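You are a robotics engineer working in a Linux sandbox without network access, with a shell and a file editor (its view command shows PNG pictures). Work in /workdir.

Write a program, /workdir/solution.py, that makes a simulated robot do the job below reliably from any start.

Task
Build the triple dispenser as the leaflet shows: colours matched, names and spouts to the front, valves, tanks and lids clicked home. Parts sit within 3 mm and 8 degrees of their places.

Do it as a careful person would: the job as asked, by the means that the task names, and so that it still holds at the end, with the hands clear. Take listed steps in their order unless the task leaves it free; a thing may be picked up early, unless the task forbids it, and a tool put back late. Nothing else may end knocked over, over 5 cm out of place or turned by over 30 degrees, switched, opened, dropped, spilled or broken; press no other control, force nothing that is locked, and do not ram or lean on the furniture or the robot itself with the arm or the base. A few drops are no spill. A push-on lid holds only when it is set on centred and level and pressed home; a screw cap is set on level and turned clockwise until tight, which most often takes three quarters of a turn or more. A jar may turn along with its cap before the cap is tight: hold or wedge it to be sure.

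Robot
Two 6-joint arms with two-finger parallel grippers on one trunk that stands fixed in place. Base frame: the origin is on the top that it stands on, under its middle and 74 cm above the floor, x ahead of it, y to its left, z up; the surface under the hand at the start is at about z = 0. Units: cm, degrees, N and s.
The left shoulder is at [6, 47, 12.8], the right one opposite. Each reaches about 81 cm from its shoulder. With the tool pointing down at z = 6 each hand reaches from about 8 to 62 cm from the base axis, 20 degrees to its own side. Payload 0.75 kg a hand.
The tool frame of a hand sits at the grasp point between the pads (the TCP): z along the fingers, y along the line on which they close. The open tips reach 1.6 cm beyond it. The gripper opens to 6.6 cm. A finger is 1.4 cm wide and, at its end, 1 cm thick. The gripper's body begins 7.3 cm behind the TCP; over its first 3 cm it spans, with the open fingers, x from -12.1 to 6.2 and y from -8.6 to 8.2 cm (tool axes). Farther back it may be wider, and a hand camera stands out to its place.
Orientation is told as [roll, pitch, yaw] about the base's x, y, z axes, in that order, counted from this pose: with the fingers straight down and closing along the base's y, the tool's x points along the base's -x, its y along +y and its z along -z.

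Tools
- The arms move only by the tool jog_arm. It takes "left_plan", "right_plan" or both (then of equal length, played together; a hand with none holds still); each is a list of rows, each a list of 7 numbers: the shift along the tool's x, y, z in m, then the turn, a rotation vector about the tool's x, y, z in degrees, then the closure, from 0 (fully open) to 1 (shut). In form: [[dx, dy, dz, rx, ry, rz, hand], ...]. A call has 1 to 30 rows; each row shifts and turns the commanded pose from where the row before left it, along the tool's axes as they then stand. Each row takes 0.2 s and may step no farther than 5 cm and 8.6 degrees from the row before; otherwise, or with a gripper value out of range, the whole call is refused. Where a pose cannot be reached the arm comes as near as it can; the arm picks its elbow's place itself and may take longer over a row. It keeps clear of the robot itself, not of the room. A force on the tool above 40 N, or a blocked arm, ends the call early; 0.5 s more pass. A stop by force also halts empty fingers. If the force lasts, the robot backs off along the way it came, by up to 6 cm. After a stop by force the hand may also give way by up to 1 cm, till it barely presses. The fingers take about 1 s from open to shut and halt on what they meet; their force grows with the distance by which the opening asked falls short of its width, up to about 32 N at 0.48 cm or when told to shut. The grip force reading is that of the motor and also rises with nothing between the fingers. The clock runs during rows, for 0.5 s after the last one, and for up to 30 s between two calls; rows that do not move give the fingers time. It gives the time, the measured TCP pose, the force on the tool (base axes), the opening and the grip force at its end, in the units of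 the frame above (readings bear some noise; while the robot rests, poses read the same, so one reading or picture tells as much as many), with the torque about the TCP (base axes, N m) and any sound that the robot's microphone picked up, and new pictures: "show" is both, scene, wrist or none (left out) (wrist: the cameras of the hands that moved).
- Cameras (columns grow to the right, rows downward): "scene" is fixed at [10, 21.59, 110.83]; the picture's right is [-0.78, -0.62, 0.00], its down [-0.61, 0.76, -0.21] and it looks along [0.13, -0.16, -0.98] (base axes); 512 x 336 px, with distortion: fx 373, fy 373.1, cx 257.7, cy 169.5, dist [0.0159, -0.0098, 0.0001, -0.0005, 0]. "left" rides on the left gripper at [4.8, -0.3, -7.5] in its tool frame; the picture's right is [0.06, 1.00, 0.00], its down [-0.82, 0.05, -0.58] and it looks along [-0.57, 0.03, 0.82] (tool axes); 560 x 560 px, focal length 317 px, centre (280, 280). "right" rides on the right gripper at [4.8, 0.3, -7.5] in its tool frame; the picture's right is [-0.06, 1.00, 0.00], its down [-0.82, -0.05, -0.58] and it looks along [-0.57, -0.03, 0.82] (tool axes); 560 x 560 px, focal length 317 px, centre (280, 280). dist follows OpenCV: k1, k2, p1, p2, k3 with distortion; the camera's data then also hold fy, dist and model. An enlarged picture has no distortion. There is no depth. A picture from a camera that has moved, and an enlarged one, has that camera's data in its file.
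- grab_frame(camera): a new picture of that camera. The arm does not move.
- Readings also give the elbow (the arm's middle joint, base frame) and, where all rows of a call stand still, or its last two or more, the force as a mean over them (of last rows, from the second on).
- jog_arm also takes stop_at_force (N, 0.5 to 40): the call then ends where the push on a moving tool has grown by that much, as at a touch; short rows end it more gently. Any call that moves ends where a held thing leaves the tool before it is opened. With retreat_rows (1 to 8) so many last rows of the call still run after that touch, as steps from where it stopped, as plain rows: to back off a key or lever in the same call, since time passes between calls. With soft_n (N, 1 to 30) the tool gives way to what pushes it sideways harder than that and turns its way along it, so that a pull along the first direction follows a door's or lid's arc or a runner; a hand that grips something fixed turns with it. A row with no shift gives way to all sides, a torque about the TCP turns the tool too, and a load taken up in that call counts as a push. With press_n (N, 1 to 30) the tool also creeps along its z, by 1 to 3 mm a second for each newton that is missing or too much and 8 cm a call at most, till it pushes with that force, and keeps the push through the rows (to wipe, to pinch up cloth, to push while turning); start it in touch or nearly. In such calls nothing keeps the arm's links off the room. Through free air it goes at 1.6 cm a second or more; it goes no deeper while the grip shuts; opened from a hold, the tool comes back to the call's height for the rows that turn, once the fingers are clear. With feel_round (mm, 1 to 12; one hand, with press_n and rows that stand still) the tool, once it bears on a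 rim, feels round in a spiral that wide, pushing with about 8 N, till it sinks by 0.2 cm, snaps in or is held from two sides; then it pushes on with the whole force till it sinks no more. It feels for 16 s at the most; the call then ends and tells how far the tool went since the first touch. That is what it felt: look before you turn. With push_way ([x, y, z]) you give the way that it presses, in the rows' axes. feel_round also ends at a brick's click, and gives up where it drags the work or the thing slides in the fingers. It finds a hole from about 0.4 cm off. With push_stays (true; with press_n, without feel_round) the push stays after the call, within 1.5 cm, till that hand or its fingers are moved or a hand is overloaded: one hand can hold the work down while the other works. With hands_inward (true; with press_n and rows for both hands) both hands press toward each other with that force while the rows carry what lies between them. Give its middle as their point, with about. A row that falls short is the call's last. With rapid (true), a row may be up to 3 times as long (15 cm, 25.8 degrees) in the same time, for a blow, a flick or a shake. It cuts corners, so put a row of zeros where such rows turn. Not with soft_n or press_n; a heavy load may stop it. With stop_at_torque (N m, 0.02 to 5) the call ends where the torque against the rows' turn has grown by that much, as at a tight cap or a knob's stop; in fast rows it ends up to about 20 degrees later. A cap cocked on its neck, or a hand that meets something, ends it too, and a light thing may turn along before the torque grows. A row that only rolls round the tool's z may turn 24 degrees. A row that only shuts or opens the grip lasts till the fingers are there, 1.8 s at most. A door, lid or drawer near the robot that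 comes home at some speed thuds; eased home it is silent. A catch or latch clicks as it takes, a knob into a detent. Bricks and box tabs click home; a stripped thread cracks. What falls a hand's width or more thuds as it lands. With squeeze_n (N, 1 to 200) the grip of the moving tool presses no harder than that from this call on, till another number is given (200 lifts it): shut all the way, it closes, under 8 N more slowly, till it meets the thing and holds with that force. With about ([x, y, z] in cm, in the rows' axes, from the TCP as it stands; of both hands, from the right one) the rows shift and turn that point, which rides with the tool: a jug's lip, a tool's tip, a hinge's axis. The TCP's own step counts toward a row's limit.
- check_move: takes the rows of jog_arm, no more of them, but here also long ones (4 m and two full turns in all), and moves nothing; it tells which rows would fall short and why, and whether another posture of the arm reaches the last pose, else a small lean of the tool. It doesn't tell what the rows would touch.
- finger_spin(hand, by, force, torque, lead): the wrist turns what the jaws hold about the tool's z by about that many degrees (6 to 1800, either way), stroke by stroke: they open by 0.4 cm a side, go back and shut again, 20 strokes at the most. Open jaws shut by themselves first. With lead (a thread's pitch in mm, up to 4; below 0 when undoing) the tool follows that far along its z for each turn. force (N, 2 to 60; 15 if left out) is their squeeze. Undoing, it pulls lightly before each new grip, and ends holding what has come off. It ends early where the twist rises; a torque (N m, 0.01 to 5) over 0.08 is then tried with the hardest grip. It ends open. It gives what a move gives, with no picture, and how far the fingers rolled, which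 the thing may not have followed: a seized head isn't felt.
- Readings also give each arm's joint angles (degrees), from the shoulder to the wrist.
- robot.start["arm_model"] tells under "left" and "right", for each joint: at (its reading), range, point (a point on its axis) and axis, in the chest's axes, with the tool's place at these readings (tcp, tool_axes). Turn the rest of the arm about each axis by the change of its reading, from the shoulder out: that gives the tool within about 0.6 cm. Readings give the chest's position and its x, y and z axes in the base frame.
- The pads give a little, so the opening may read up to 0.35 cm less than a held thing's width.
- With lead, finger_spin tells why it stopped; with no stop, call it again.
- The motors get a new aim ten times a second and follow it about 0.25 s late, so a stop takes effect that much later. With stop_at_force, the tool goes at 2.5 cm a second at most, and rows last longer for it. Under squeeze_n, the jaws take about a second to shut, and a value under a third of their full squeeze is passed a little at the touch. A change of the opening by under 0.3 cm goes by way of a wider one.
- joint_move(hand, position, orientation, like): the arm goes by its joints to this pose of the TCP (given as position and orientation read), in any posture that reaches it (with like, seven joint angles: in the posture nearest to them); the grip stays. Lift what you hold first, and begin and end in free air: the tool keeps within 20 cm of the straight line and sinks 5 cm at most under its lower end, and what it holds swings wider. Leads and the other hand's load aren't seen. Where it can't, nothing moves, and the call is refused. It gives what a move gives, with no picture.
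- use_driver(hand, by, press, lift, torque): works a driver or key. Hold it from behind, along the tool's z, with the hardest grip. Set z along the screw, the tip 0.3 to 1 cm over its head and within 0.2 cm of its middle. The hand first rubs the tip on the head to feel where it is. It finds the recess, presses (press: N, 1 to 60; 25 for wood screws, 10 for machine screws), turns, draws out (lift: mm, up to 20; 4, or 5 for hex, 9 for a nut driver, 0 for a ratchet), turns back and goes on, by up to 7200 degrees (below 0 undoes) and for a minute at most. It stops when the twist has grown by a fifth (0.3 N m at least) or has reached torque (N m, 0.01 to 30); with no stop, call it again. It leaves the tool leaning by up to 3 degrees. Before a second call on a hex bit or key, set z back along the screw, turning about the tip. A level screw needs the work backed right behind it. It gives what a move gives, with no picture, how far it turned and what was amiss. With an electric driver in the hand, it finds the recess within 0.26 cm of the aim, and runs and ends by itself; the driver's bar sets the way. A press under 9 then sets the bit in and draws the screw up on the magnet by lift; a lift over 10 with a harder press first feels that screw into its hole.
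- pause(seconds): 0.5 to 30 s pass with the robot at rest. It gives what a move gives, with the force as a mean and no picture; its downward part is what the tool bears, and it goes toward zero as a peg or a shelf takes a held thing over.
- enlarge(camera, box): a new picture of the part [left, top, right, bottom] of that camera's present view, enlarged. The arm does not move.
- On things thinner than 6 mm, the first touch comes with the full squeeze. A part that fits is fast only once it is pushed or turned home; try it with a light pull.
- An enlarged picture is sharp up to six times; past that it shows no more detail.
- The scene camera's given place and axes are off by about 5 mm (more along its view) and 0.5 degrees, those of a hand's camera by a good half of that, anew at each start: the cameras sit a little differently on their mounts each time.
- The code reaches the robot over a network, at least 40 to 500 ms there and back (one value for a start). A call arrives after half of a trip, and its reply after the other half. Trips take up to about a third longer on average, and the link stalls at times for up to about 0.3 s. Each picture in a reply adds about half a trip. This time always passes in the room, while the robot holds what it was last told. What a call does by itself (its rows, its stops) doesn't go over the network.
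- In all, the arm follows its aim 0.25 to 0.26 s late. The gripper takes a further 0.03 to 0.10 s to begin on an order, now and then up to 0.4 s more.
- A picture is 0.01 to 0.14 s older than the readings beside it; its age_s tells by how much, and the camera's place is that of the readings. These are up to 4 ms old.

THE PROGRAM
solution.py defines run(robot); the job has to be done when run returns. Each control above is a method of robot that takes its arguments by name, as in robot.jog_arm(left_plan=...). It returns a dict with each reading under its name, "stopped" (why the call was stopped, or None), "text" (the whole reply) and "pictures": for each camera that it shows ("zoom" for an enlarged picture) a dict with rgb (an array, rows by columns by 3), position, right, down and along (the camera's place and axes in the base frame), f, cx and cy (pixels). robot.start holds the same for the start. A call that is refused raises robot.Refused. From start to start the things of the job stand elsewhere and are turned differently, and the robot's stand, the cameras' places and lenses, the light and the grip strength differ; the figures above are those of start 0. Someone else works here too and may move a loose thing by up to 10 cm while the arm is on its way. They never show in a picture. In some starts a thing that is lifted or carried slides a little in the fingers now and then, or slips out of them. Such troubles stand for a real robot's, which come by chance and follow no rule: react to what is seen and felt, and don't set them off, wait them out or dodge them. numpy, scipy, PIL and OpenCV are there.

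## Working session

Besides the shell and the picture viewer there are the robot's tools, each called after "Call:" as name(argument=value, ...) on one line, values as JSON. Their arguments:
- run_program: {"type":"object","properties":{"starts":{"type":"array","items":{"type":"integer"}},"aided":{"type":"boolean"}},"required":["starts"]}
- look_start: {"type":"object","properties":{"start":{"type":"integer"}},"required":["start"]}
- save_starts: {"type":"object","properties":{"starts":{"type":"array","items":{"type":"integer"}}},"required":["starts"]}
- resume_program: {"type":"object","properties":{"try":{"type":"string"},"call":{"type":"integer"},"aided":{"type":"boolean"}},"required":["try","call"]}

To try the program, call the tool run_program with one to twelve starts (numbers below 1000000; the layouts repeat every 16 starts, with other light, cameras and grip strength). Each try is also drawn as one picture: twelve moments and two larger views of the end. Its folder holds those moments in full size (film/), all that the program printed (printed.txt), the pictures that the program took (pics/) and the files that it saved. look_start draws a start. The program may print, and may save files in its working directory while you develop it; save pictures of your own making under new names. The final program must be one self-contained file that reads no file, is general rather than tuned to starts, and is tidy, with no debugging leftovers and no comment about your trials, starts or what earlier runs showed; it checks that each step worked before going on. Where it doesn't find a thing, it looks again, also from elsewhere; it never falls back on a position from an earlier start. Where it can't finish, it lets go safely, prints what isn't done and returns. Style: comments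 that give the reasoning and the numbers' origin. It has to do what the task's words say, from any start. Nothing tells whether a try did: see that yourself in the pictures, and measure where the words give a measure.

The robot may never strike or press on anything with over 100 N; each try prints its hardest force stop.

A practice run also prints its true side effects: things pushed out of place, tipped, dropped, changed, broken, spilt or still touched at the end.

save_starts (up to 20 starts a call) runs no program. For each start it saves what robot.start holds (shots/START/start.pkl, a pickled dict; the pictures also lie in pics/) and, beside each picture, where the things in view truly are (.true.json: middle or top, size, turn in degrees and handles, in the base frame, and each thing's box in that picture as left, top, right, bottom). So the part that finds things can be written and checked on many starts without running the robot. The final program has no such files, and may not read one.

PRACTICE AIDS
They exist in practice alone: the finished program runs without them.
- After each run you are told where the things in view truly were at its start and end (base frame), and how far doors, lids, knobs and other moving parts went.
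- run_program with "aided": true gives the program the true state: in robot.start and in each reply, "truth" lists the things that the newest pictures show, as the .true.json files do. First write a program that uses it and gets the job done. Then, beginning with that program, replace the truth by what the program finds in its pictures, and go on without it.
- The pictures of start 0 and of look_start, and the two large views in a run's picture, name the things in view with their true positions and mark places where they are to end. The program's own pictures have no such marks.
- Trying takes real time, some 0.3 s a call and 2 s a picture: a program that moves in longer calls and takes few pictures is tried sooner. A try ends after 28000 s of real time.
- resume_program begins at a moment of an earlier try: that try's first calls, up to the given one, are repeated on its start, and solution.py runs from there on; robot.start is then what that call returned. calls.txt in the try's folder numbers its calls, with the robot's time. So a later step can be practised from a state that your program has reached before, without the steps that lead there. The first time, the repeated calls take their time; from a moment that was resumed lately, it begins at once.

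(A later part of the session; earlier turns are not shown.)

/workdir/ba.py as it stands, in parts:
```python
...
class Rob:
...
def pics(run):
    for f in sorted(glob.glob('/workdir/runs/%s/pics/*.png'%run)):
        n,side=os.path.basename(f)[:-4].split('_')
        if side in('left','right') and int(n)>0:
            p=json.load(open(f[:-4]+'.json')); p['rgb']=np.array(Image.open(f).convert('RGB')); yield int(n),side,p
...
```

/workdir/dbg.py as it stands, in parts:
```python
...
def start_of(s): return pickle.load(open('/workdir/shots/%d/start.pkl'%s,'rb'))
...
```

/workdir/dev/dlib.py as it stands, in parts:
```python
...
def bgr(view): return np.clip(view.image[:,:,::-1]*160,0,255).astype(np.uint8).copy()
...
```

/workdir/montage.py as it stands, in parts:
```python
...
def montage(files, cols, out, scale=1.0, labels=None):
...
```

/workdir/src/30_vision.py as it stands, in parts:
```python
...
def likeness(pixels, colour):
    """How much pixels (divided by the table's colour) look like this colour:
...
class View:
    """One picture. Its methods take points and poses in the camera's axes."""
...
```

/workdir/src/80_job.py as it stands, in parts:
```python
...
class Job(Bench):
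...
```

View /workdir/v/a.png

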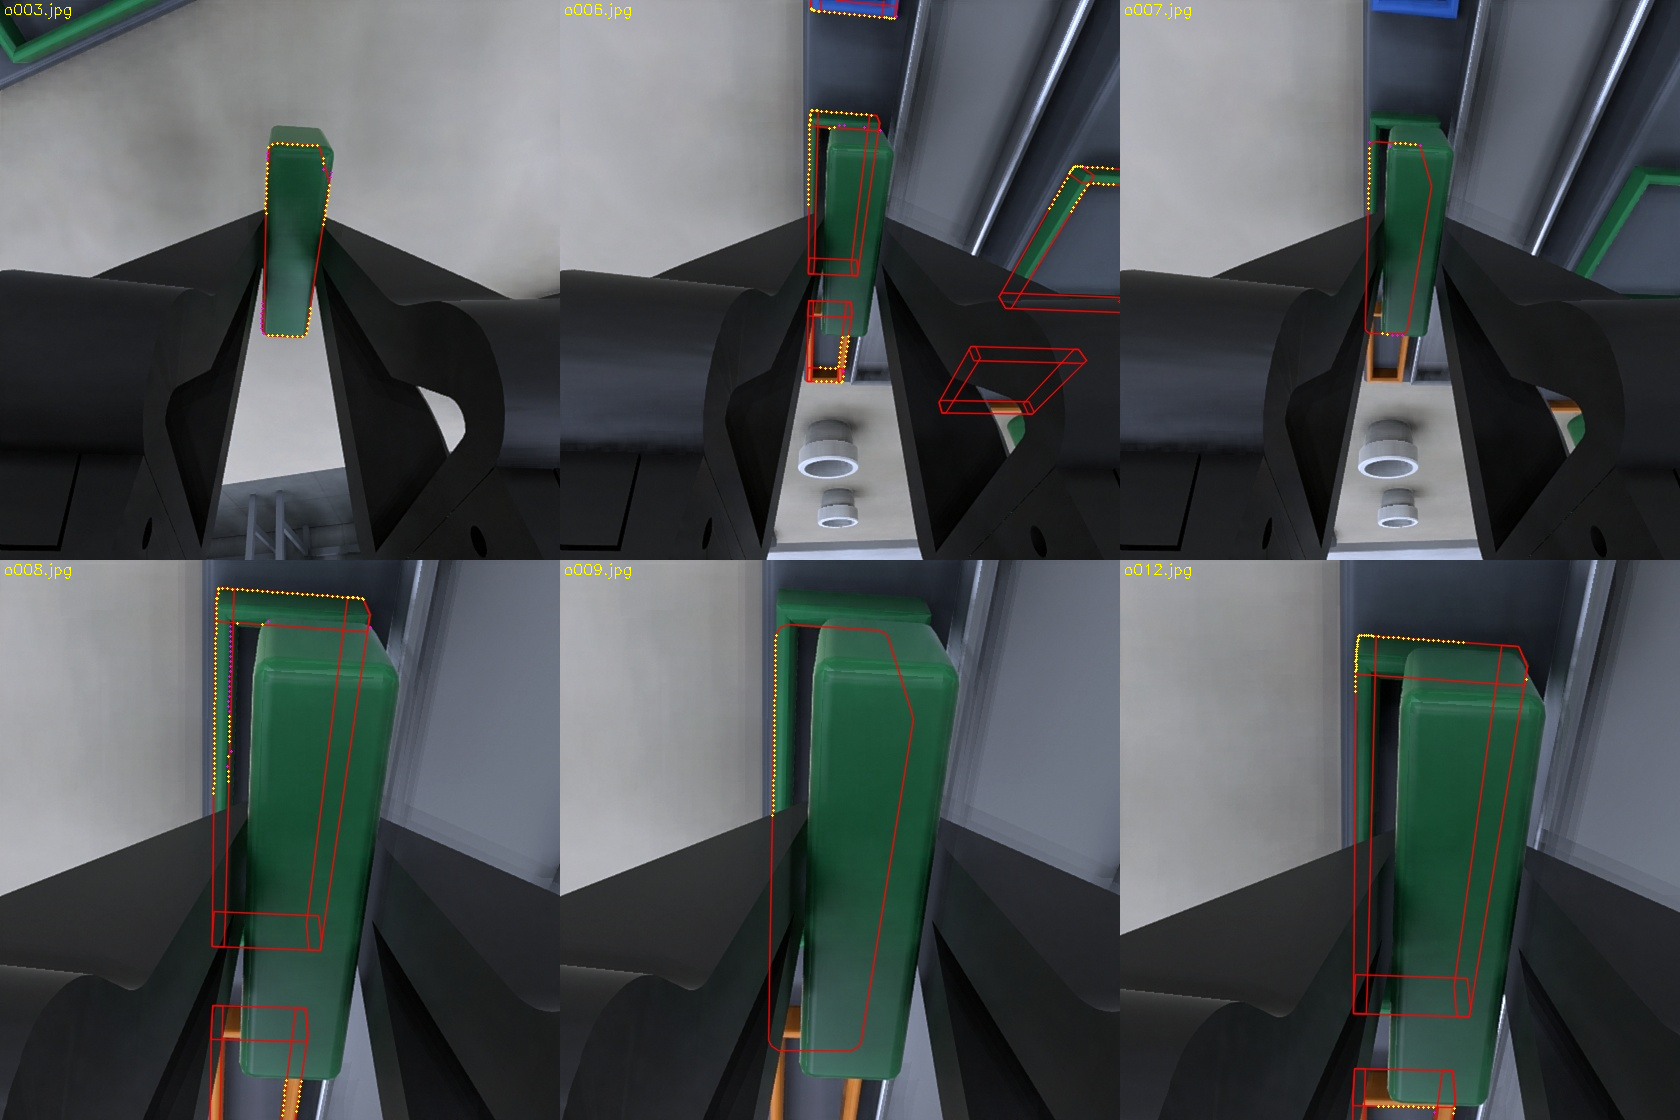

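```bash
cd /workdir && grep -A3 "== green valve" runs/014_start9/detail.txt | cut -c1-130 | sed 's/  */ /g'; ls runs/014_start9/pics/*.png | xargs -n1 basename | tr '\n' ' ' | cut -c380-; python3 - <<'EOF'
from ba import *
r=Rob(start_of(9)); b=Job(r); e=b.eyes['left']; P={n:p for n,s,p in pics('014_start9')}
ns=[n for n in P if n>60]
ims=[]
for n in ns[:3]+ns[-4:-1]:
    v=View(P[n],e.white); L=likeness(v.image,'green'); ims.append(np.hstack([bgr(v)[60:400,170:400],cv2.applyColorMap((L.clip(0,1.3)/1.3*255).astype(np.uint8),cv2.COLORMAP_JET)[60:400,170:400]]))
montage(ims,3,'v/a.png'); print(ns)
EOF
```

```text
== green valve left [0. 0. 0.] 0.7742076104587435
 fit 23 4 88 0.99 [ 0.12 0.03 -0.14 -0.03 0.37 0.53] [0.03 0.02 0.05 0.39 0.37 0.41]
 fit 24 4 119 0.91 [0.09 0.05 0. 0.03 0.3 0.12] [0.02 0.02 0.02 0.3 0.31 0.28]
 fit 25 1 19 0.53 [ 0.03 0.18 -0.02 0.24 -0.03 -0.76] [0.22 0.11 0.14 0.47 0.41 5.64]
--
== green valve left [0. 0. 0.] 0.7982163181256239
 fit 39 4 93 1.00 [ 0.06 -0. -0.01 0.07 0.2 -0.04] [0.02 0.02 0.04 0.36 0.35 0.37]
 fit 40 4 96 0.99 [ 0.1 0.06 -0.05 0.1 0.3 0.18] [0.03 0.02 0.04 0.33 0.35 0.39]
 fit 41 4 119 0.99 [-0.11 -0.01 -0.13 -0.3 0.77 -4.62] [0.02 0.02 0.03 0.3 0.27 0.26]
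--
== green valve left [0. 0. 0.] 0.7604307885956345
 fit 48 4 122 0.98 [ 0.02 0.02 -0.04 -0.05 0.2 0.11] [0.02 0.01 0.02 0.2 0.26 0.26]
 fit 49 4 117 0.96 [ 0.03 0.01 0.01 -0.04 0.4 -0.06] [0.02 0.02 0.02 0.3 0.3 0.27]
 fit 50 1 29 0.83 [-0.26 -0.17 -0.32 -0.22 0.47 3.68] [0.19 0.07 0.19 0.41 0.4 5.37]
ght.png 066_left.png 068_left.png 075_left.png 078_left.png 080_left.png 081_zoom.png 088_left.png 089_zoom.png 093_left.png 094_zoom.png 104_left.png 105_zoom.png 110_left.png 111_left.png 113_left.png 116_left.png 126_left.png 127_zoom.png 129_left.png 131_left.png 141_left.png 143_zoom.png 145_left.png 147_left.png 157_left.png 158_zoom.png 
[61, 66, 68, 75, 78, 80, 88, 93, 104, 110, 111, 113, 116, 126, 129, 131, 141, 145, 147, 157]
```

View /workdir/v/a.png

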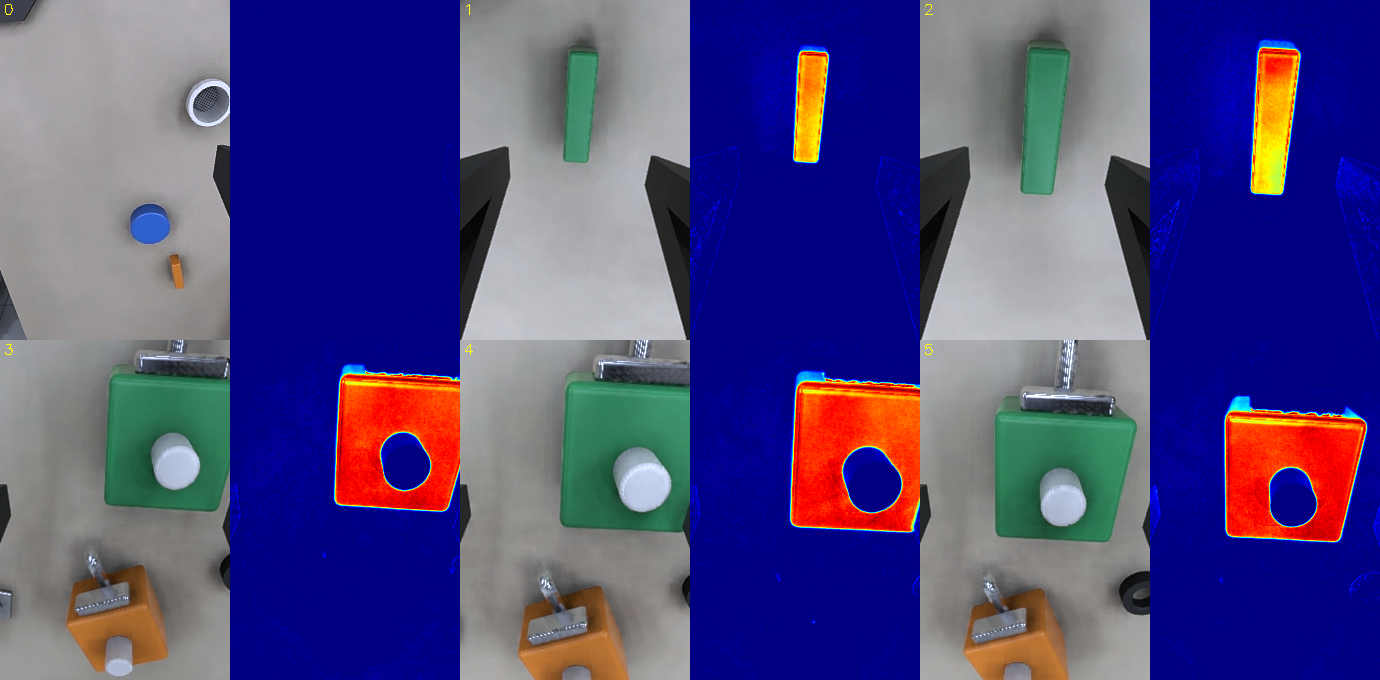

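```bash
cd /workdir; ls; wc -l src/* dev/*.py
```

```text
an1.pkl
an1.py
an1.txt
an2.py
an3.py
an4.py
an5.py
ba.pkl
ba.py
ba2.py
base0.pkl
build.py
cal.pkl
cal_base.py
cal_fing.py
cal_fing2.py
chk.py
dbg.py
dev
montage.py
pics
rect.py
runs
shots
solution.py
src
start0
t.py
v
   81 src/10_geom.py
  134 src/20_models.py
  217 src/30_vision.py
  235 src/40_arm.py
  245 src/50_eye.py
  173 src/60_plan.py
  164 src/70_scene.py
  129 src/80_job.py
   26 dev/dlib.py
   26 dev/e1.py
   41 dev/e10.py
   20 dev/e11.py
   31 dev/e2.py
   18 dev/e3.py
   29 dev/e4.py
   17 dev/e5.py
   51 dev/e6.py
   28 dev/e7.py
   40 dev/e8.py
   18 dev/e9.py
   19 dev/kin.py
   86 dev/vcore.py
   46 dev/xlib.py
 1874 total
```

```bash
cd /workdir; cat src/10_geom.py src/20_models.py
```

```text
import collections
import functools
import itertools

import cv2
import numpy as np
from scipy.spatial import ConvexHull
from scipy.spatial.transform import Rotation

# ---------------------------------------------------------------------------
# Geometry. Lengths are in cm, angles in degrees, poses are 4 x 4 matrices.
# A twist is a small change of pose: three shifts and a rotation vector.
# ---------------------------------------------------------------------------

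norm = np.linalg.norm


def rot(vector):
    return cv2.Rodrigues(np.radians(np.asarray(vector, float)))[0]


def rotvec(pose):
    return Rotation.from_matrix(pose[:3, :3]).as_rotvec(degrees=True)


def frame(position=(0, 0, 0), rotation=np.eye(3)):
    pose = np.eye(4)
    pose[:3, :3], pose[:3, 3] = rotation, position
    return pose


def shift(x=0.0, y=0.0, z=0.0):
    return frame((x, y, z))


def turn(x=0.0, y=0.0, z=0.0):
    return frame(rotation=rot((x, y, z)))


def inv(pose):
    return frame(-pose[:3, :3].T @ pose[:3, 3], pose[:3, :3].T)


def apply(pose, points):
    return np.asarray(points, float) @ pose[:3, :3].T + pose[:3, 3]


def twist(x):
    return frame(x[:3], rot(x[3:]))


def untwist(pose):
    return np.r_[pose[:3, 3], rotvec(pose)]


def adjoint(pose):
    """Carries a twist given in the axes of `pose` into the axes of its parent."""
    R, p = pose[:3, :3], pose[:3, 3]
    return np.block([[R, np.radians(np.cross(p, R.T).T)], [np.zeros((3, 3)), R]])


def spread(*sigmas):
    return np.diag(np.square(sigmas, dtype=float))


def wrap(angle):
    return (angle + 180.0) % 360.0 - 180.0


def heading(pose):
    return np.degrees(np.arctan2(pose[1, 0], pose[0, 0]))


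def angle_between(a, b):
    return np.degrees(np.arctan2(norm(np.cross(a, b)), np.dot(a, b)))


def swing(a, b):
    """The smallest rotation that takes the direction a to the direction b."""
    axis = np.cross(a, b)
    return rot(axis / (norm(axis) + 1e-12) * angle_between(a, b))


# ---------------------------------------------------------------------------
# Shapes. Every thing is a list of convex solids, so that its outline in a
# picture is the hull of the projected corners.
# ---------------------------------------------------------------------------

class Solid:
    """A convex solid. `colour` names what sets its outline off from the
    background (None: it only hides other things). A `hole` is an opening in a
    face of that colour."""

    def __init__(self, corners, colour=None, hole=False):
        self.corners, self.colour, self.hole = np.asarray(corners, float), colour, hole
        self.planes = np.unique(np.round(ConvexHull(self.corners).equations, 5), axis=0)


def box(xs, ys, zs, radius=0.0):
    """The corners of a box between these bounds, its edges rounded by `radius`."""
    bounds = np.array([xs, ys, zs], float)
    middle, half = bounds.mean(1), np.ptp(bounds, axis=1) / 2
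    signs = np.array(list(itertools.product((-1, 1), repeat=3)))
    ways = np.r_[np.eye(3), (1 - np.eye(3)) / 2 ** 0.5] if radius else np.zeros((1, 3))
    return np.concatenate([middle + signs * (half - radius + radius * way) for way in ways])


def lathe(*rings, n=40):
    """The corners of a round body with these (radius, height) rings."""
    a = np.arange(n) * 2 * np.pi / n
    return np.concatenate([np.c_[r * np.cos(a), r * np.sin(a), np.full(n, z)] for r, z in rings])


def both(half):
    return -half, half


# The dispenser's own axes start on the table under the middle valve socket,
# with x to its back and y to its left. Its sizes come from close pictures.
COLOURS = ("blue", "green", "orange")
PITCH = 8.5        # from column to column
FLOOR = 0.6        # height of the floor of a name plate's slot
DECK = 2.8         # height of the floor of a valve's socket
SLOT_X = -9.2      # the row of slots lies this far before the sockets
SLOT_RIM, SOCKET_RIM, WALL = 0.8, 0.62, 0.225      # the rims' heights and thickness


def socket(x, y, z, inner, height, colour):
    """A rectangular rim round an opening of these half sizes."""
    (a, b), zs = inner, (z, z + height)
    bars = [((x + s * a, x + s * (a + WALL)), (y - b - WALL, y + b + WALL)) for s in (-1, 1)]
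    bars += [((x - a - WALL, x + a + WALL), (y + s * b, y + s * (b + WALL))) for s in (-1, 1)]
    return [Solid(box(xs, ys, zs), colour) for xs, ys in bars]


def base_solids(columns):
    solids = [Solid(box(both(2.9), both(12.5), (0, DECK - 0.02))), Solid(box((-10.8, 2.9), both(12.5), (0, FLOOR - 0.02)))]
    for colour, y in columns.items():
        solids += socket(0, y, DECK, (2.41, 2.41), SOCKET_RIM, colour)
        solids += socket(SLOT_X, y, FLOOR, (0.82, 2.81), SLOT_RIM, colour)
    return solids


# A part's axes start in the middle of its underside, its front towards -x.
@functools.cache
def part_solids(kind, colour):
    if kind == "plate":
        return [Solid(box(both(0.7), both(2.7), (0, 2.4), 0.15), colour)]
    if kind == "valve":
        return [Solid(box(both(2.3), both(2.3), (0, 3.6), 0.2), colour),
                Solid(lathe((0.7, 3.6), (0.7, 5.08), (0.58, 5.2), n=20), "white"),
                Solid(box((-2.9, -2.3), both(1.5), (2.0, 3.3))),
                Solid(box((-4.9, -2.3), both(0.35), (0.5, 1.9)))]
    if kind == "seal":
        return [Solid(lathe((1.3, 0), (1.3, 0.9)), "black")]
    if kind == "tank":
        return [Solid(lathe((2.4, 0), (2.4, 8.0)), colour)]
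    if kind == "strainer":
        return [Solid(lathe((2.35, 2.89), (2.24, 3.0)), "white"),
                Solid(lathe((1.89, 3.0), (1.89, 3.01)), "white", hole=True),
                Solid(lathe((2.34, 1.8), (2.34, 2.87))),
                Solid(lathe((1.85, 0), (2.1, 0.8), (2.1, 1.8)))]
    return [Solid(lathe((2.7, 0), (2.7, 2.25), (2.55, 2.4)), colour)]


def finger_solids(opening, margin=0.0):
    """Both fingers in the tool's axes, each a wedge with a bulge at its root.
    A section is (half width, inner face, outer face, z); the wedge's last
    3 cm are exact enough to tell where a hand camera sits."""
    wedge = [(0.515, 0.12, 0.315, 2.06), (1.34, 0.25, 1.5, -1.5)]
    shank = [(1.34, 0.25, 1.5, -1.5), (2.2, 0.35, 2.5, -4.3), (2.1, 0.6, 2.9, -7.0)]
    bulge = [(2.1, 0.3, 2.1, -3.0), (3.0, 0.4, 2.7, -3.9), (3.1, 0.4, 3.0, -4.7), (2.6, 0.5, 3.0, -5.6)]
    solids = []
    for sections, colour in ((wedge, "black"), (shank, None), (bulge, None)):
        corners = np.array([(s * (x + margin), opening / 2 + y, z + margin)
                            for x, inner, outer, z in sections
                            for y in (inner - margin, outer + margin) for s in (-1, 1)])
        solids += [Solid(corners * (1, side, 1), colour) for side in (-1, 1)]
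    return solids


def leaflet_solids():
    """An A3 sheet folded like a tent, with its axes in the middle of its lower edge."""
    return [Solid([(x, y, z) for x, z in ((0, 0), (15.2, 26.3), (16, 0)) for y in both(21)])]


def robot_solids():
    """The camera pole and the arms' feet."""
    solids = [Solid(lathe((6, 0), (6, 4), (3.5, 8), (3.5, 50), n=12))]
    for y in both(47):
        solids += [Solid(lathe(*rings, n=12) + (6, y, 0)) for rings in (((11.5, 0), (11.5, 1.5)), ((8, 0), (7, 18)))]
    return solids


class Thing:
    """A part or a piece of the surroundings, and where it is."""

    def __init__(self, kind, colour, pose, solids=None):
        self.kind, self.colour, self.pose = kind, colour, pose
        self.solids = solids or part_solids(kind, colour)
        self.corners = np.concatenate([solid.corners for solid in self.solids])
        self.front_known = kind not in ("plate", "valve")
        self.evidence = 0.0

    def __str__(self):
        return f"{self.colour} {self.kind}" if self.colour in COLOURS else self.kind

    def middle(self):
        corners = self.solids[0].corners
        return apply(self.pose, (corners.min(0) + corners.max(0)) / 2)

    def shift_to(self, pose):
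        """Takes on a better pose, keeping its front the way that it was known."""
        step = {"plate": 180, "valve": 90}.get(self.kind, 360)
        self.pose = max((pose @ turn(z=yaw) for yaw in range(0, 360, step)), key=lambda option: option[:3, 0] @ self.pose[:3, 0])
```

```bash
cd /workdir; cat src/30_vision.py
```

```text
# ---------------------------------------------------------------------------
# Vision. A thing's pose is found by moving its model until the model's
# outline lies on the edges of the right colour in the picture.
# ---------------------------------------------------------------------------

def table_colour(pixels):
    """The commonest tint among the lighter pixels: that of the bare table."""
    pixels = pixels[pixels.sum(1) > 180] + 1.0
    tint = np.log(pixels[:, [0, 2]] / pixels[:, [1]])
    middle = np.median(tint, 0)
    for radius in (0.15, 0.08, 0.05, 0.05):
        distance = norm(tint - middle, axis=1)
        near = distance <= max(radius, distance.min())
        middle = np.median(tint[near], 0)
    return np.median(pixels[near], 0)


def likeness(pixels, colour):
    """How much pixels (divided by the table's colour) look like this colour:
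    about 0 for the table and 1 for a solid part. Black and white are told by
    ratios of brightness, so that a shadow does not weaken their edges."""
    red, green, blue = np.moveaxis(pixels, -1, 0)
    mean = (red + green + blue) / 3
    if colour == "black":
        return -np.log(mean + 0.06) / 1.2
    if colour == "white":
        return np.log(np.minimum(np.minimum(red, green), blue) + 0.15) / 0.45
    warm = (red - blue) * 0.707 / (mean + 0.08)
    leafy = (2 * green - red - blue) * 0.408 / (mean + 0.08)
    if colour == "orange":
        return np.clip(warm / 0.6, -0.05, 1.3)
    if colour == "green":
        return np.clip(leafy / 0.42, -0.05, 1.3)
    return np.clip((-warm - 0.1 - np.maximum(leafy, 0)) / 0.62, -0.05, 1.3)


class View:
    """One picture. Its methods take points and poses in the camera's axes."""

    def __init__(self, picture, white):
        self.image = (picture["rgb"] / white).astype(np.float32)
        self.size = np.array(self.image.shape[1::-1])
        self.f = picture["f"]
        self.centre = np.array([picture["cx"], picture["cy"]]) - 0.5

    def pixels(self, points):
        return self.centre + self.f * points[..., :2] / np.maximum(points[..., 2:], 0.3)

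    def rays(self, pixels):
        return np.concatenate([(pixels - self.centre) / self.f, np.ones(pixels.shape[:-1] + (1,))], -1)

    def inside(self, pixels, border=4):
        return ((pixels > border) & (pixels < self.size - 1 - border)).all(-1)

    def sample(self, pixels):
        flat = pixels.reshape(len(pixels), -1, 2).astype(np.float32)
        values = cv2.remap(self.image, flat[..., 0], flat[..., 1], cv2.INTER_LINEAR,
                           borderMode=cv2.BORDER_REPLICATE)
        return values.reshape(pixels.shape[:-1] + (3,))

    def cast(self, scene, pixels):
        """Which of the scene's (solid, pose) each pixel shows (-1: none), and at what depth."""
        rays, depth, which = self.rays(pixels), np.full(len(pixels), np.inf), np.full(len(pixels), -1)
        for index, (solid, pose) in enumerate(scene):
            corners = apply(pose, solid.corners)
            if corners[:, 2].max() < 0.3:
                continue
            hull = self.pixels(corners)
            near = np.flatnonzero(((pixels > hull.min(0)) & (pixels < hull.max(0))).all(1))
            if len(near):
                normals = solid.planes[:, :3] @ pose[:3, :3].T
                slope = rays[near] @ normals.T + 1e-12
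                reach = (normals @ pose[:3, 3] - solid.planes[:, 3]) / slope
                enter = np.where(slope < 0, reach, 0).max(1)
                leave = np.where(slope > 0, reach, np.inf).min(1)
                hit = (enter < leave) & (enter < depth[near])
                depth[near[hit]], which[near[hit]] = enter[hit], index
        return which, depth

    def mask(self, scene, grow=0):
        mask = np.zeros(self.image.shape[:2], np.uint8)
        for solid, pose in scene:
            corners = apply(pose, solid.corners)
            if corners[:, 2].min() > 0.3:
                hull = cv2.convexHull(np.round(self.pixels(corners) * 8).astype(np.int32))
                cv2.fillConvexPoly(mask, hull, 1, shift=3)
        return (cv2.dilate(mask, np.ones((2 * grow + 1,) * 2, np.uint8)) if grow else mask) > 0

    def align(self, solids, pose, others, reach):
        """Slides a model up to `reach` pixels to where its colours stand out
        most from what surrounds it. Gives the new pose and that contrast."""
        drawn = self.mask([(solid, pose) for solid in solids if solid.colour])
        if not drawn.any():
            return pose, 0.0
        x, y, width, height = cv2.boundingRect(drawn.astype(np.uint8))
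        room = reach + 6
        window = np.s_[max(y - room, 0):y + height + room, max(x - room, 0):x + width + room]
        free, total = ~self.mask(others)[window], 0.0
        for colour in {solid.colour for solid in solids} - {None}:
            shape = self.mask([(solid, pose) for solid in solids if solid.colour == colour and not solid.hole])
            shape = (shape & ~self.mask([(solid, pose) for solid in solids if solid.hole]))[window].astype(np.float32)
            pattern = shape - cv2.GaussianBlur(shape, (0, 0), 3)
            like = likeness(self.image[window], colour).clip(0, 1.3)
            detail = cv2.copyMakeBorder((like - cv2.GaussianBlur(like, (0, 0), 8)) * free, *[reach] * 4, cv2.BORDER_CONSTANT)
            total = total + cv2.matchTemplate(detail, pattern, cv2.TM_CCORR) / (np.abs(pattern).sum() + 30)
        _, contrast, _, place = cv2.minMaxLoc(total)
        middle = np.array([x + width / 2, y + height / 2])
        return frame(rotation=swing(self.rays(middle), self.rays(middle + place - reach))) @ pose, contrast

    def outline(self, solid, pose, step):
        """Points every `step` pixels round a solid's outline: in its own axes,
        in the picture, and the outward directions there."""
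        corners = apply(pose, solid.corners)
        if corners[:, 2].min() < 1:
            return np.zeros((0, 3)), np.zeros((0, 2)), np.zeros((0, 2))
        flat = self.pixels(corners)
        a = cv2.convexHull(flat.astype(np.float32), returnPoints=False)[:, 0]
        b = np.roll(a, -1)
        sides = flat[b] - flat[a]
        lengths = norm(sides, axis=1) + 1e-9
        ends = np.r_[0, np.cumsum(lengths)]
        along = np.arange(step / 2, ends[-1], step)
        k = np.searchsorted(ends, along) - 1
        a, b, share = a[k], b[k], ((along - ends[k]) / lengths[k])[:, None]
        pixels = flat[a] + share * sides[k]
        normals = sides[k, ::-1] * (1, -1) / lengths[k, None]
        normals *= np.sign(((pixels - flat.mean(0)) * normals).sum(1))[:, None]
        share = share * corners[a, 2:] / (share * corners[a, 2:] + (1 - share) * corners[b, 2:])
        return solid.corners[a] * (1 - share) + solid.corners[b] * share, pixels, normals

    def edges(self, pixels, normals, colour, reach):
        """Looks up to `reach` pixels along each normal for the step out of this
        colour. Gives the edge's offset, its strength and the brightness beyond."""
        steps = np.arange(-reach - 4, reach + 4.1, 0.5)
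        sideways = np.array([-1.5, 0, 1.5])[:, None] * (normals[:, ::-1] * (1, -1))[:, None, None]
        line = self.sample(pixels[:, None, None] + steps[:, None, None] * normals[:, None, None] + sideways).mean(2)
        total = np.cumsum(likeness(line, colour), 1)
        k, rows = np.arange(8, len(steps) - 8), np.arange(len(pixels))
        strength = (total[:, k - 1] - total[:, k - 6] - total[:, k + 5] + total[:, k]) / 5
        best = np.argmax(np.minimum(strength, 0.4 + 0.3 * strength) * (1 - 0.5 * (steps[k] / reach) ** 2), 1)
        # The share of each pixel that has the inner colour places the edge to a fraction of a pixel.
        around = line[rows[:, None], k[best, None] + np.arange(-7, 8)]
        inner, outer = around[:, 1:4].mean(1), around[:, -4:-1].mean(1)
        contrast = inner - outer
        share = np.einsum("nkc,nc->nk", around[:, 3:-3] - outer[:, None], contrast)
        share = np.clip(share / ((contrast ** 2).sum(1, keepdims=True) + 1e-9), 0, 1)
        return steps[k[best]] + (share.sum(1) - 4.5) / 2, strength[rows, best], outer.mean(1)


class Fit:
    """A model fitted to a view.

    `pose` and `cov` say where the solids are expected in the camera's axes and
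    how surely (as a twist in the solids' own axes); `others` are the (solid,
    pose) that may hide them. Afterwards `pose` and `cov` include what the
    picture shows, `seen` counts the outline points that ought to be visible
    and `support` is the share of them that lie on an edge."""

    # Neighbouring edge points share their errors, so each counts as worse than it is.
    EDGE_SIGMA = 1.3
    WEAKEST_EDGE = 0.14

    def __init__(self, view, solids, pose, cov, others=(), reaches=(14, 8, 4, 3), step=5):
        self.view, self.solids, self.others, self.step = view, solids, list(others), step
        prior, change = np.linalg.inv(cov), np.zeros(6)
        self.pose, self.information = pose, np.zeros((6, 6))
        for reach in reaches:
            points, targets, normals = self.measure(reach)
            for width in (reach, 0.6 * reach, 0.35 * reach, 0.35 * reach):
                error, slopes = self.errors(points, targets, normals)
                weights = 1 / (1 + (error / width) ** 2) ** 2 / max(self.EDGE_SIGMA, 0.35 * reach) ** 2
                self.information = slopes.T @ (slopes * weights[:, None])
                change -= np.linalg.solve(self.information + prior, slopes.T @ (weights * error) + prior @ change)
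                self.pose = pose @ twist(change)
        self.on_edge = np.abs(self.errors(points, targets, normals)[0]) < 1.3
        self.targets = targets
        self.cov = np.linalg.inv(self.information + prior)
        self.change = change
        self.surprise = float(np.sqrt(change @ prior @ change))
        self.hits = int(self.on_edge.sum())
        self.support = self.hits / max(self.seen, 1)

    def measure(self, reach):
        view = self.view
        drawn = [(k, s) for k, s in enumerate(self.solids) if s.colour]
        outlines = [view.outline(solid, self.pose, self.step) for _, solid in drawn]
        owner = np.concatenate([np.full(len(o[0]), k) for (k, _), o in zip(drawn, outlines)]).astype(int)
        points, pixels, normals = (np.concatenate(column) for column in zip(*outlines))
        scene = [(solid, self.pose) for solid in self.solids] + self.others
        colours = np.array([solid.colour or "" for solid, _ in scene] + [""])
        colour, hole = colours[owner], np.array([s.hole for s in self.solids])[owner]
        # A point counts if nothing lies before it, and its own colour does not go on beyond it.
        own = len(self.solids)
        within = view.cast(scene, pixels - 0.7 * normals)[0]
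        beyond, behind = view.cast(scene, pixels + 3 * normals)
        open_beyond = (colours[beyond] != colour) & ((beyond < own) | (behind > apply(self.pose, points)[:, 2] - 0.6))
        visible = (within < own) & (colours[within] == colour) & (hole | open_beyond) & view.inside(pixels)
        self.seen = int(visible.sum())
        normals = np.where(hole[:, None], -normals, normals)
        found, offsets = np.zeros(len(points), bool), np.zeros(len(points))
        for name in set(colour[visible]):
            k = np.flatnonzero(visible & (colour == name))
            offsets[k], strength, outside = view.edges(pixels[k], normals[k], name, reach)
            # Where black lies beyond, the edge is a finger's and not the thing's.
            found[k] = (strength > self.WEAKEST_EDGE) & (outside > 0.2)
        return points[found], (pixels + offsets[:, None] * normals)[found], normals[found]

    def errors(self, points, targets, normals):
        """The points' distances from their edges, and how these change with a twist."""
        seen = apply(self.pose, points)
        depth = np.maximum(seen[:, 2:], 0.3)
        slope = np.c_[normals, -(normals * seen[:, :2]).sum(1, keepdims=True) / depth] * self.view.f / depth
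        slope = slope @ self.pose[:3, :3]
        error = ((self.view.pixels(seen) - targets) * normals).sum(1)
        return error, np.c_[slope, np.radians(np.cross(points, slope))]
```

```bash
cd /workdir; cat src/40_arm.py
```

```text
# ---------------------------------------------------------------------------
# The arms. Joints: waist, shoulder, elbow, forearm roll, wrist pitch, tool
# roll. Link lengths and ranges are those of robot.start["arm_model"].
# ---------------------------------------------------------------------------

SHOULDERS = {"left": np.array([6.0, 47.0, 12.8]), "right": np.array([6.0, -47.0, 12.8])}
UPPER_ARM, FOREARM, HAND = np.array([6.0, 0.0, 30.0]), 30.0, 19.97
JOINT_AXES = (2, 1, 1, 2, 1, 2)
DOWN = frame(rotation=np.diag([-1.0, 1.0, -1.0]))    # the tool at roll = pitch = yaw = 0


class Trouble(Exception):
    """A step did not go as meant, and may be tried again."""


def links(q, side):
    """The frame of each joint after it has turned, and last the tool's."""
    pose, frames = frame(SHOULDERS[side]), []
    offsets = (0, 0, 0), (0, 0, 0), UPPER_ARM, (0, 0, FOREARM), (0, 0, 0), (0, 0, 0)
    for angle, axis, offset in zip(q, JOINT_AXES, offsets):
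        pose = pose @ frame(offset, rot(np.eye(3)[axis] * angle))
        frames.append(pose)
    return frames + [pose @ shift(z=HAND)]


def forward(q, side):
    return links(q, side)[-1]


def jacobian(q, side):
    """The tool's twist, in its own axes, for a degree of each joint."""
    *joints, tool = links(q, side)
    return np.array([adjoint(inv(tool) @ joint)[:, 3 + axis] for joint, axis in zip(joints, JOINT_AXES)]).T


def inverse(pose, side):
    """The joint angles for a tool pose, elbow up, or None beyond the reach."""
    x, y, z = pose[:3, 3] - HAND * pose[:3, 2] - SHOULDERS[side]
    upper, span = norm(UPPER_ARM), norm((x, y, z))
    bend = (span ** 2 - upper ** 2 - FOREARM ** 2) / (2 * upper * FOREARM)
    if abs(bend) >= 1:
        return None
    bend, crook = np.arccos(bend), np.arctan2(UPPER_ARM[0], UPPER_ARM[2])
    lean = np.arctan2(np.hypot(x, y), z) - np.arctan2(FOREARM * np.sin(bend), upper + FOREARM * np.cos(bend))
    arm = np.degrees([np.arctan2(y, x), lean - crook, bend + crook])
    rest = (rot((0, 0, arm[0])) @ rot((0, arm[1] + arm[2], 0))).T @ pose[:3, :3]
    return np.r_[arm, np.degrees([np.arctan2(rest[1, 2], rest[0, 2]), np.arccos(np.clip(rest[2, 2], -1, 1)),
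                                  np.arctan2(rest[2, 1], -rest[2, 0])])]


def picture_pose(picture):
    axes = np.c_[picture["right"], picture["down"], picture["along"]]
    return frame(picture["position"], Rotation.from_matrix(axes).as_matrix())


def read_pose(reading, side):
    turned = Rotation.from_euler("xyz", reading[side + "_orientation"], degrees=True)
    return frame(reading[side + "_position"], turned.as_matrix()) @ DOWN


class Calibration:
    """A Kalman filter for what the readings do not tell: the dispenser's place
    (x, y, z, heading) and, for each arm, the offsets of its joints, their
    momentary play and how its camera sits on the hand."""

    BASE = slice(0, 4)
    OFFSETS = {"left": slice(4, 10), "right": slice(22, 28)}
    PLAY = {"left": slice(10, 16), "right": slice(28, 34)}
    MOUNT = {"left": slice(16, 22), "right": slice(34, 40)}
    PLAY_SIGMA = np.array([0.1, 0.12, 0.12, 0.2, 0.2, 0.2])

    def __init__(self):
        # Most of the 2 to 6 degrees that a hand is off come from its wrist.
        arm = [1.0, 1.0, 1.0, 2.8, 2.0, 2.5, *self.PLAY_SIGMA, 0.25, 0.25, 0.35, 0.3, 0.3, 0.3]
        self.state, self.cov = np.zeros(40), spread(3, 3, 0.2, 3, *arm, *arm)

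    def base(self):
        return shift(*self.state[:3]) @ turn(z=self.state[3])

    def offsets(self, side):
        return self.state[self.OFFSETS[side]] + self.state[self.PLAY[side]]

    def moved(self, side, travel):
        """The play of a joint is partly forgotten as the arm moves."""
        keep = np.ones(40)
        keep[self.PLAY[side]] = np.exp(-(np.abs(travel) + 0.3 * np.abs(travel).max()) / 25 - 0.01)
        self.state *= keep
        self.cov *= np.outer(keep, keep)
        self.cov[self.PLAY[side], self.PLAY[side]] += np.diag((1 - keep[self.PLAY[side]] ** 2) * self.PLAY_SIGMA ** 2)

    def update(self, expect, fit, own):
        """Takes in a fit. `expect()` gives the pose that the state predicts for
        it and how that changes with the state; `own` is the covariance of what
        the state does not cover."""
        weight = fit.information @ np.linalg.inv(np.eye(6) + own @ fit.information)
        before = self.state.copy()
        for _ in range(3):
            pose, slopes = expect()
            gain = self.cov @ slopes.T @ np.linalg.solve(np.eye(6) + weight @ slopes @ self.cov @ slopes.T, weight)
            self.state = before + gain @ (untwist(inv(pose) @ fit.pose) + slopes @ (self.state - before))
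        self.cov -= gain @ slopes @ self.cov
        self.cov = (self.cov + self.cov.T) / 2


class Arm:
    """One arm. Poses are true ones, as far as the calibration knows them; `q`
    are the joint angles as read and `command` those that the motors aim at."""

    # Weight keeps each joint this far from its aim, before it is measured.
    SAG = np.array([0.0, -0.45, -0.1, 0.0, 0.0, 0.0])
    # Torque for a degree between aim and joint, in N cm, from presses on the table.
    STIFFNESS = np.array([300.0, 700.0, 550.0, 150.0, 110.0, 40.0])

    def __init__(self, robot, side, calibration):
        self.robot, self.side, self.calibration = robot, side, calibration
        self.q, self.closure, self.heard = inverse(read_pose(robot.start, side), side), 0.0, []
        self.take(robot.start)
        self.sag, self.way = self.SAG.copy(), np.zeros(6)
        self.command = self.q + self.sag
        self.nominal_mount = inv(read_pose(robot.start, side)) @ picture_pose(robot.start["pictures"][side])

    def take(self, reply):
        self.reply, self.opening = reply, reply[self.side + "_grip_width"]
        self.force = np.array(reply.get(self.side + "_mean force") or reply[self.side + "_contact_force"])
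        self.heard += [sound.strip() for sound in (reply.get("heard") or "").split(",") if sound]
        self.is_read_at(read_pose(reply, self.side))

    def is_read_at(self, pose):
        travel = wrap(inverse(pose, self.side) - self.q)
        self.calibration.moved(self.side, travel)
        self.q = self.q + travel

    def true_joints(self):
        return self.q + self.calibration.offsets(self.side)

    def pose(self):
        return forward(self.true_joints(), self.side)

    def mount(self):
        return self.nominal_mount @ twist(self.calibration.state[Calibration.MOUNT[self.side]])

    def camera(self):
        return self.pose() @ self.mount()

    def joints_for(self, pose):
        q = inverse(pose, self.side)
        if q is None:
            raise Trouble(f"the {self.side} hand does not reach that far")
        return q - self.calibration.offsets(self.side)

    def band(self, q):
        """How far friction keeps each joint behind its aim; the shoulder's grows with its load."""
        reach = norm((forward(q, self.side)[:3, 3] - SHOULDERS[self.side])[:2])
        return np.array([0.06, 0.35 + 0.0165 * reach, 0.48, 0.14, 0.26, 0.17])

    def rows(self, commands, pace=1.0):
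        """Rows that lead the aim through these joint angles, evenly in each
        joint; at pace 1 they are nine tenths of the longest allowed."""
        rows, last = [], self.command
        for command in commands:
            count = 1
            while True:
                poses = [forward(last + (command - last) * k / count, self.side) for k in range(count + 1)]
                steps = np.array([untwist(inv(a) @ b) for a, b in zip(poses, poses[1:])])
                size = max(norm(steps[:, :3], axis=1).max() / 4.5, norm(steps[:, 3:], axis=1).max() / 7.7,
                           np.abs(command - last).max() / count / 10) / pace
                if size <= 1:
                    break
                count = max(count + 1, int(count * size))
            rows += [[*step[:3] / 100, *step[3:], self.closure] for step in steps]
            last = command
        self.command = last
        return rows

    def send(self, rows, **options):
        """Plays rows. If they are cut short, the aim is somewhere near the
        tool, and the next moves will show just where."""
        for first in range(0, len(rows), 30):
            plan = [[float(value) for value in row] for row in rows[first:first + 30]]
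            self.take(self.robot.jog_arm(**{self.side + "_plan": plan}, **options))
            if self.reply["stopped"]:
                self.sag, self.way = self.SAG.copy(), np.zeros(6)
                self.command = self.q + self.sag
                raise Trouble(f"the {self.side} arm was stopped: {self.reply['stopped']}")

    def still(self, count=1):
        return [[0, 0, 0, 0, 0, 0, self.closure]] * count

    def follow(self, waypoints, pace=1.0, learn=1.0, load=np.zeros(6)):
        """Moves through joint waypoints, leading each joint by its friction
        and by the turn that makes it bear `load` (N cm)."""
        commands, last, start = [], self.q, self.q
        for q in waypoints:
            self.way = np.where(np.abs(q - last) > 0.03, np.sign(q - last), self.way)
            self.way[1:3] = np.where(np.abs(load[1:3]) > 0, np.sign(load[1:3]), self.way[1:3])
            lead = self.way * self.band(q) + load / self.STIFFNESS
            commands.append(q + self.sag + lead)
            last = q
        self.send(self.rows(commands, pace) + self.still(2))
        # A joint that has moved lies at the edge of its band, which shows its sag.
        # One that should have moved and has not needs more lead.
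        shows = (np.abs(self.q - start) > 0.12) | ((last - self.q) * self.way > 0.03)
        self.sag = self.sag + learn * np.where(shows, last - self.q, 0)

    def line(self, goal, pace=0.6):
        """Moves the tool straight to a pose."""
        start = self.pose()
        change = untwist(inv(start) @ goal)
        count = int(max(norm(change[:3]) / (4.2 * pace), norm(change[3:]) / (7 * pace))) + 1
        self.follow([self.joints_for(start @ twist(change * k / count)) for k in range(1, count + 1)])

    def steer(self, goal, point, press=0.0, learn=1.0, onward=False):
        """A short step to a pose, most exact for the sideways place of `point`
        (tool axes), pushing down there with `press` N. Pressing by joint
        torques keeps the push vertical; an aim below the work would wind up
        the soft wrist and lever the column over."""
        pose = self.pose()
        slopes = adjoint(frame(-pose[:3, :3] @ point, pose[:3, :3])) @ jacobian(self.true_joints(), self.side)
        error = np.r_[apply(goal, point) - apply(pose, point), rotvec(goal @ inv(pose))]
        weights = 1 / np.array([0.02, 0.02, 0.1, 0.4, 0.4, 0.3])
        # Shoulder and elbow have wide bands, so they rather rest than turn back by a
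        # little. Going `onward`, they only turn the way that lowers the hand.
        way, least = (1, np.inf) if onward else (self.way[1:3], (0.5, 0.3))
        free = np.ones(6, bool)
        for _ in range(3):
            step = np.zeros(6)
            step[free] = np.linalg.lstsq(slopes[:, free] * weights[:, None], error * weights, rcond=None)[0]
            free[1:3] &= ~((step[1:3] * way < 0) & (np.abs(step[1:3]) < least))
        self.follow([self.q + step], learn=learn, load=-press * np.degrees(slopes[2]))

    def grip(self, opening):
        self.closure = float(np.clip(1 - opening / 6.6, 0, 1))
        self.send(self.still(3))
```

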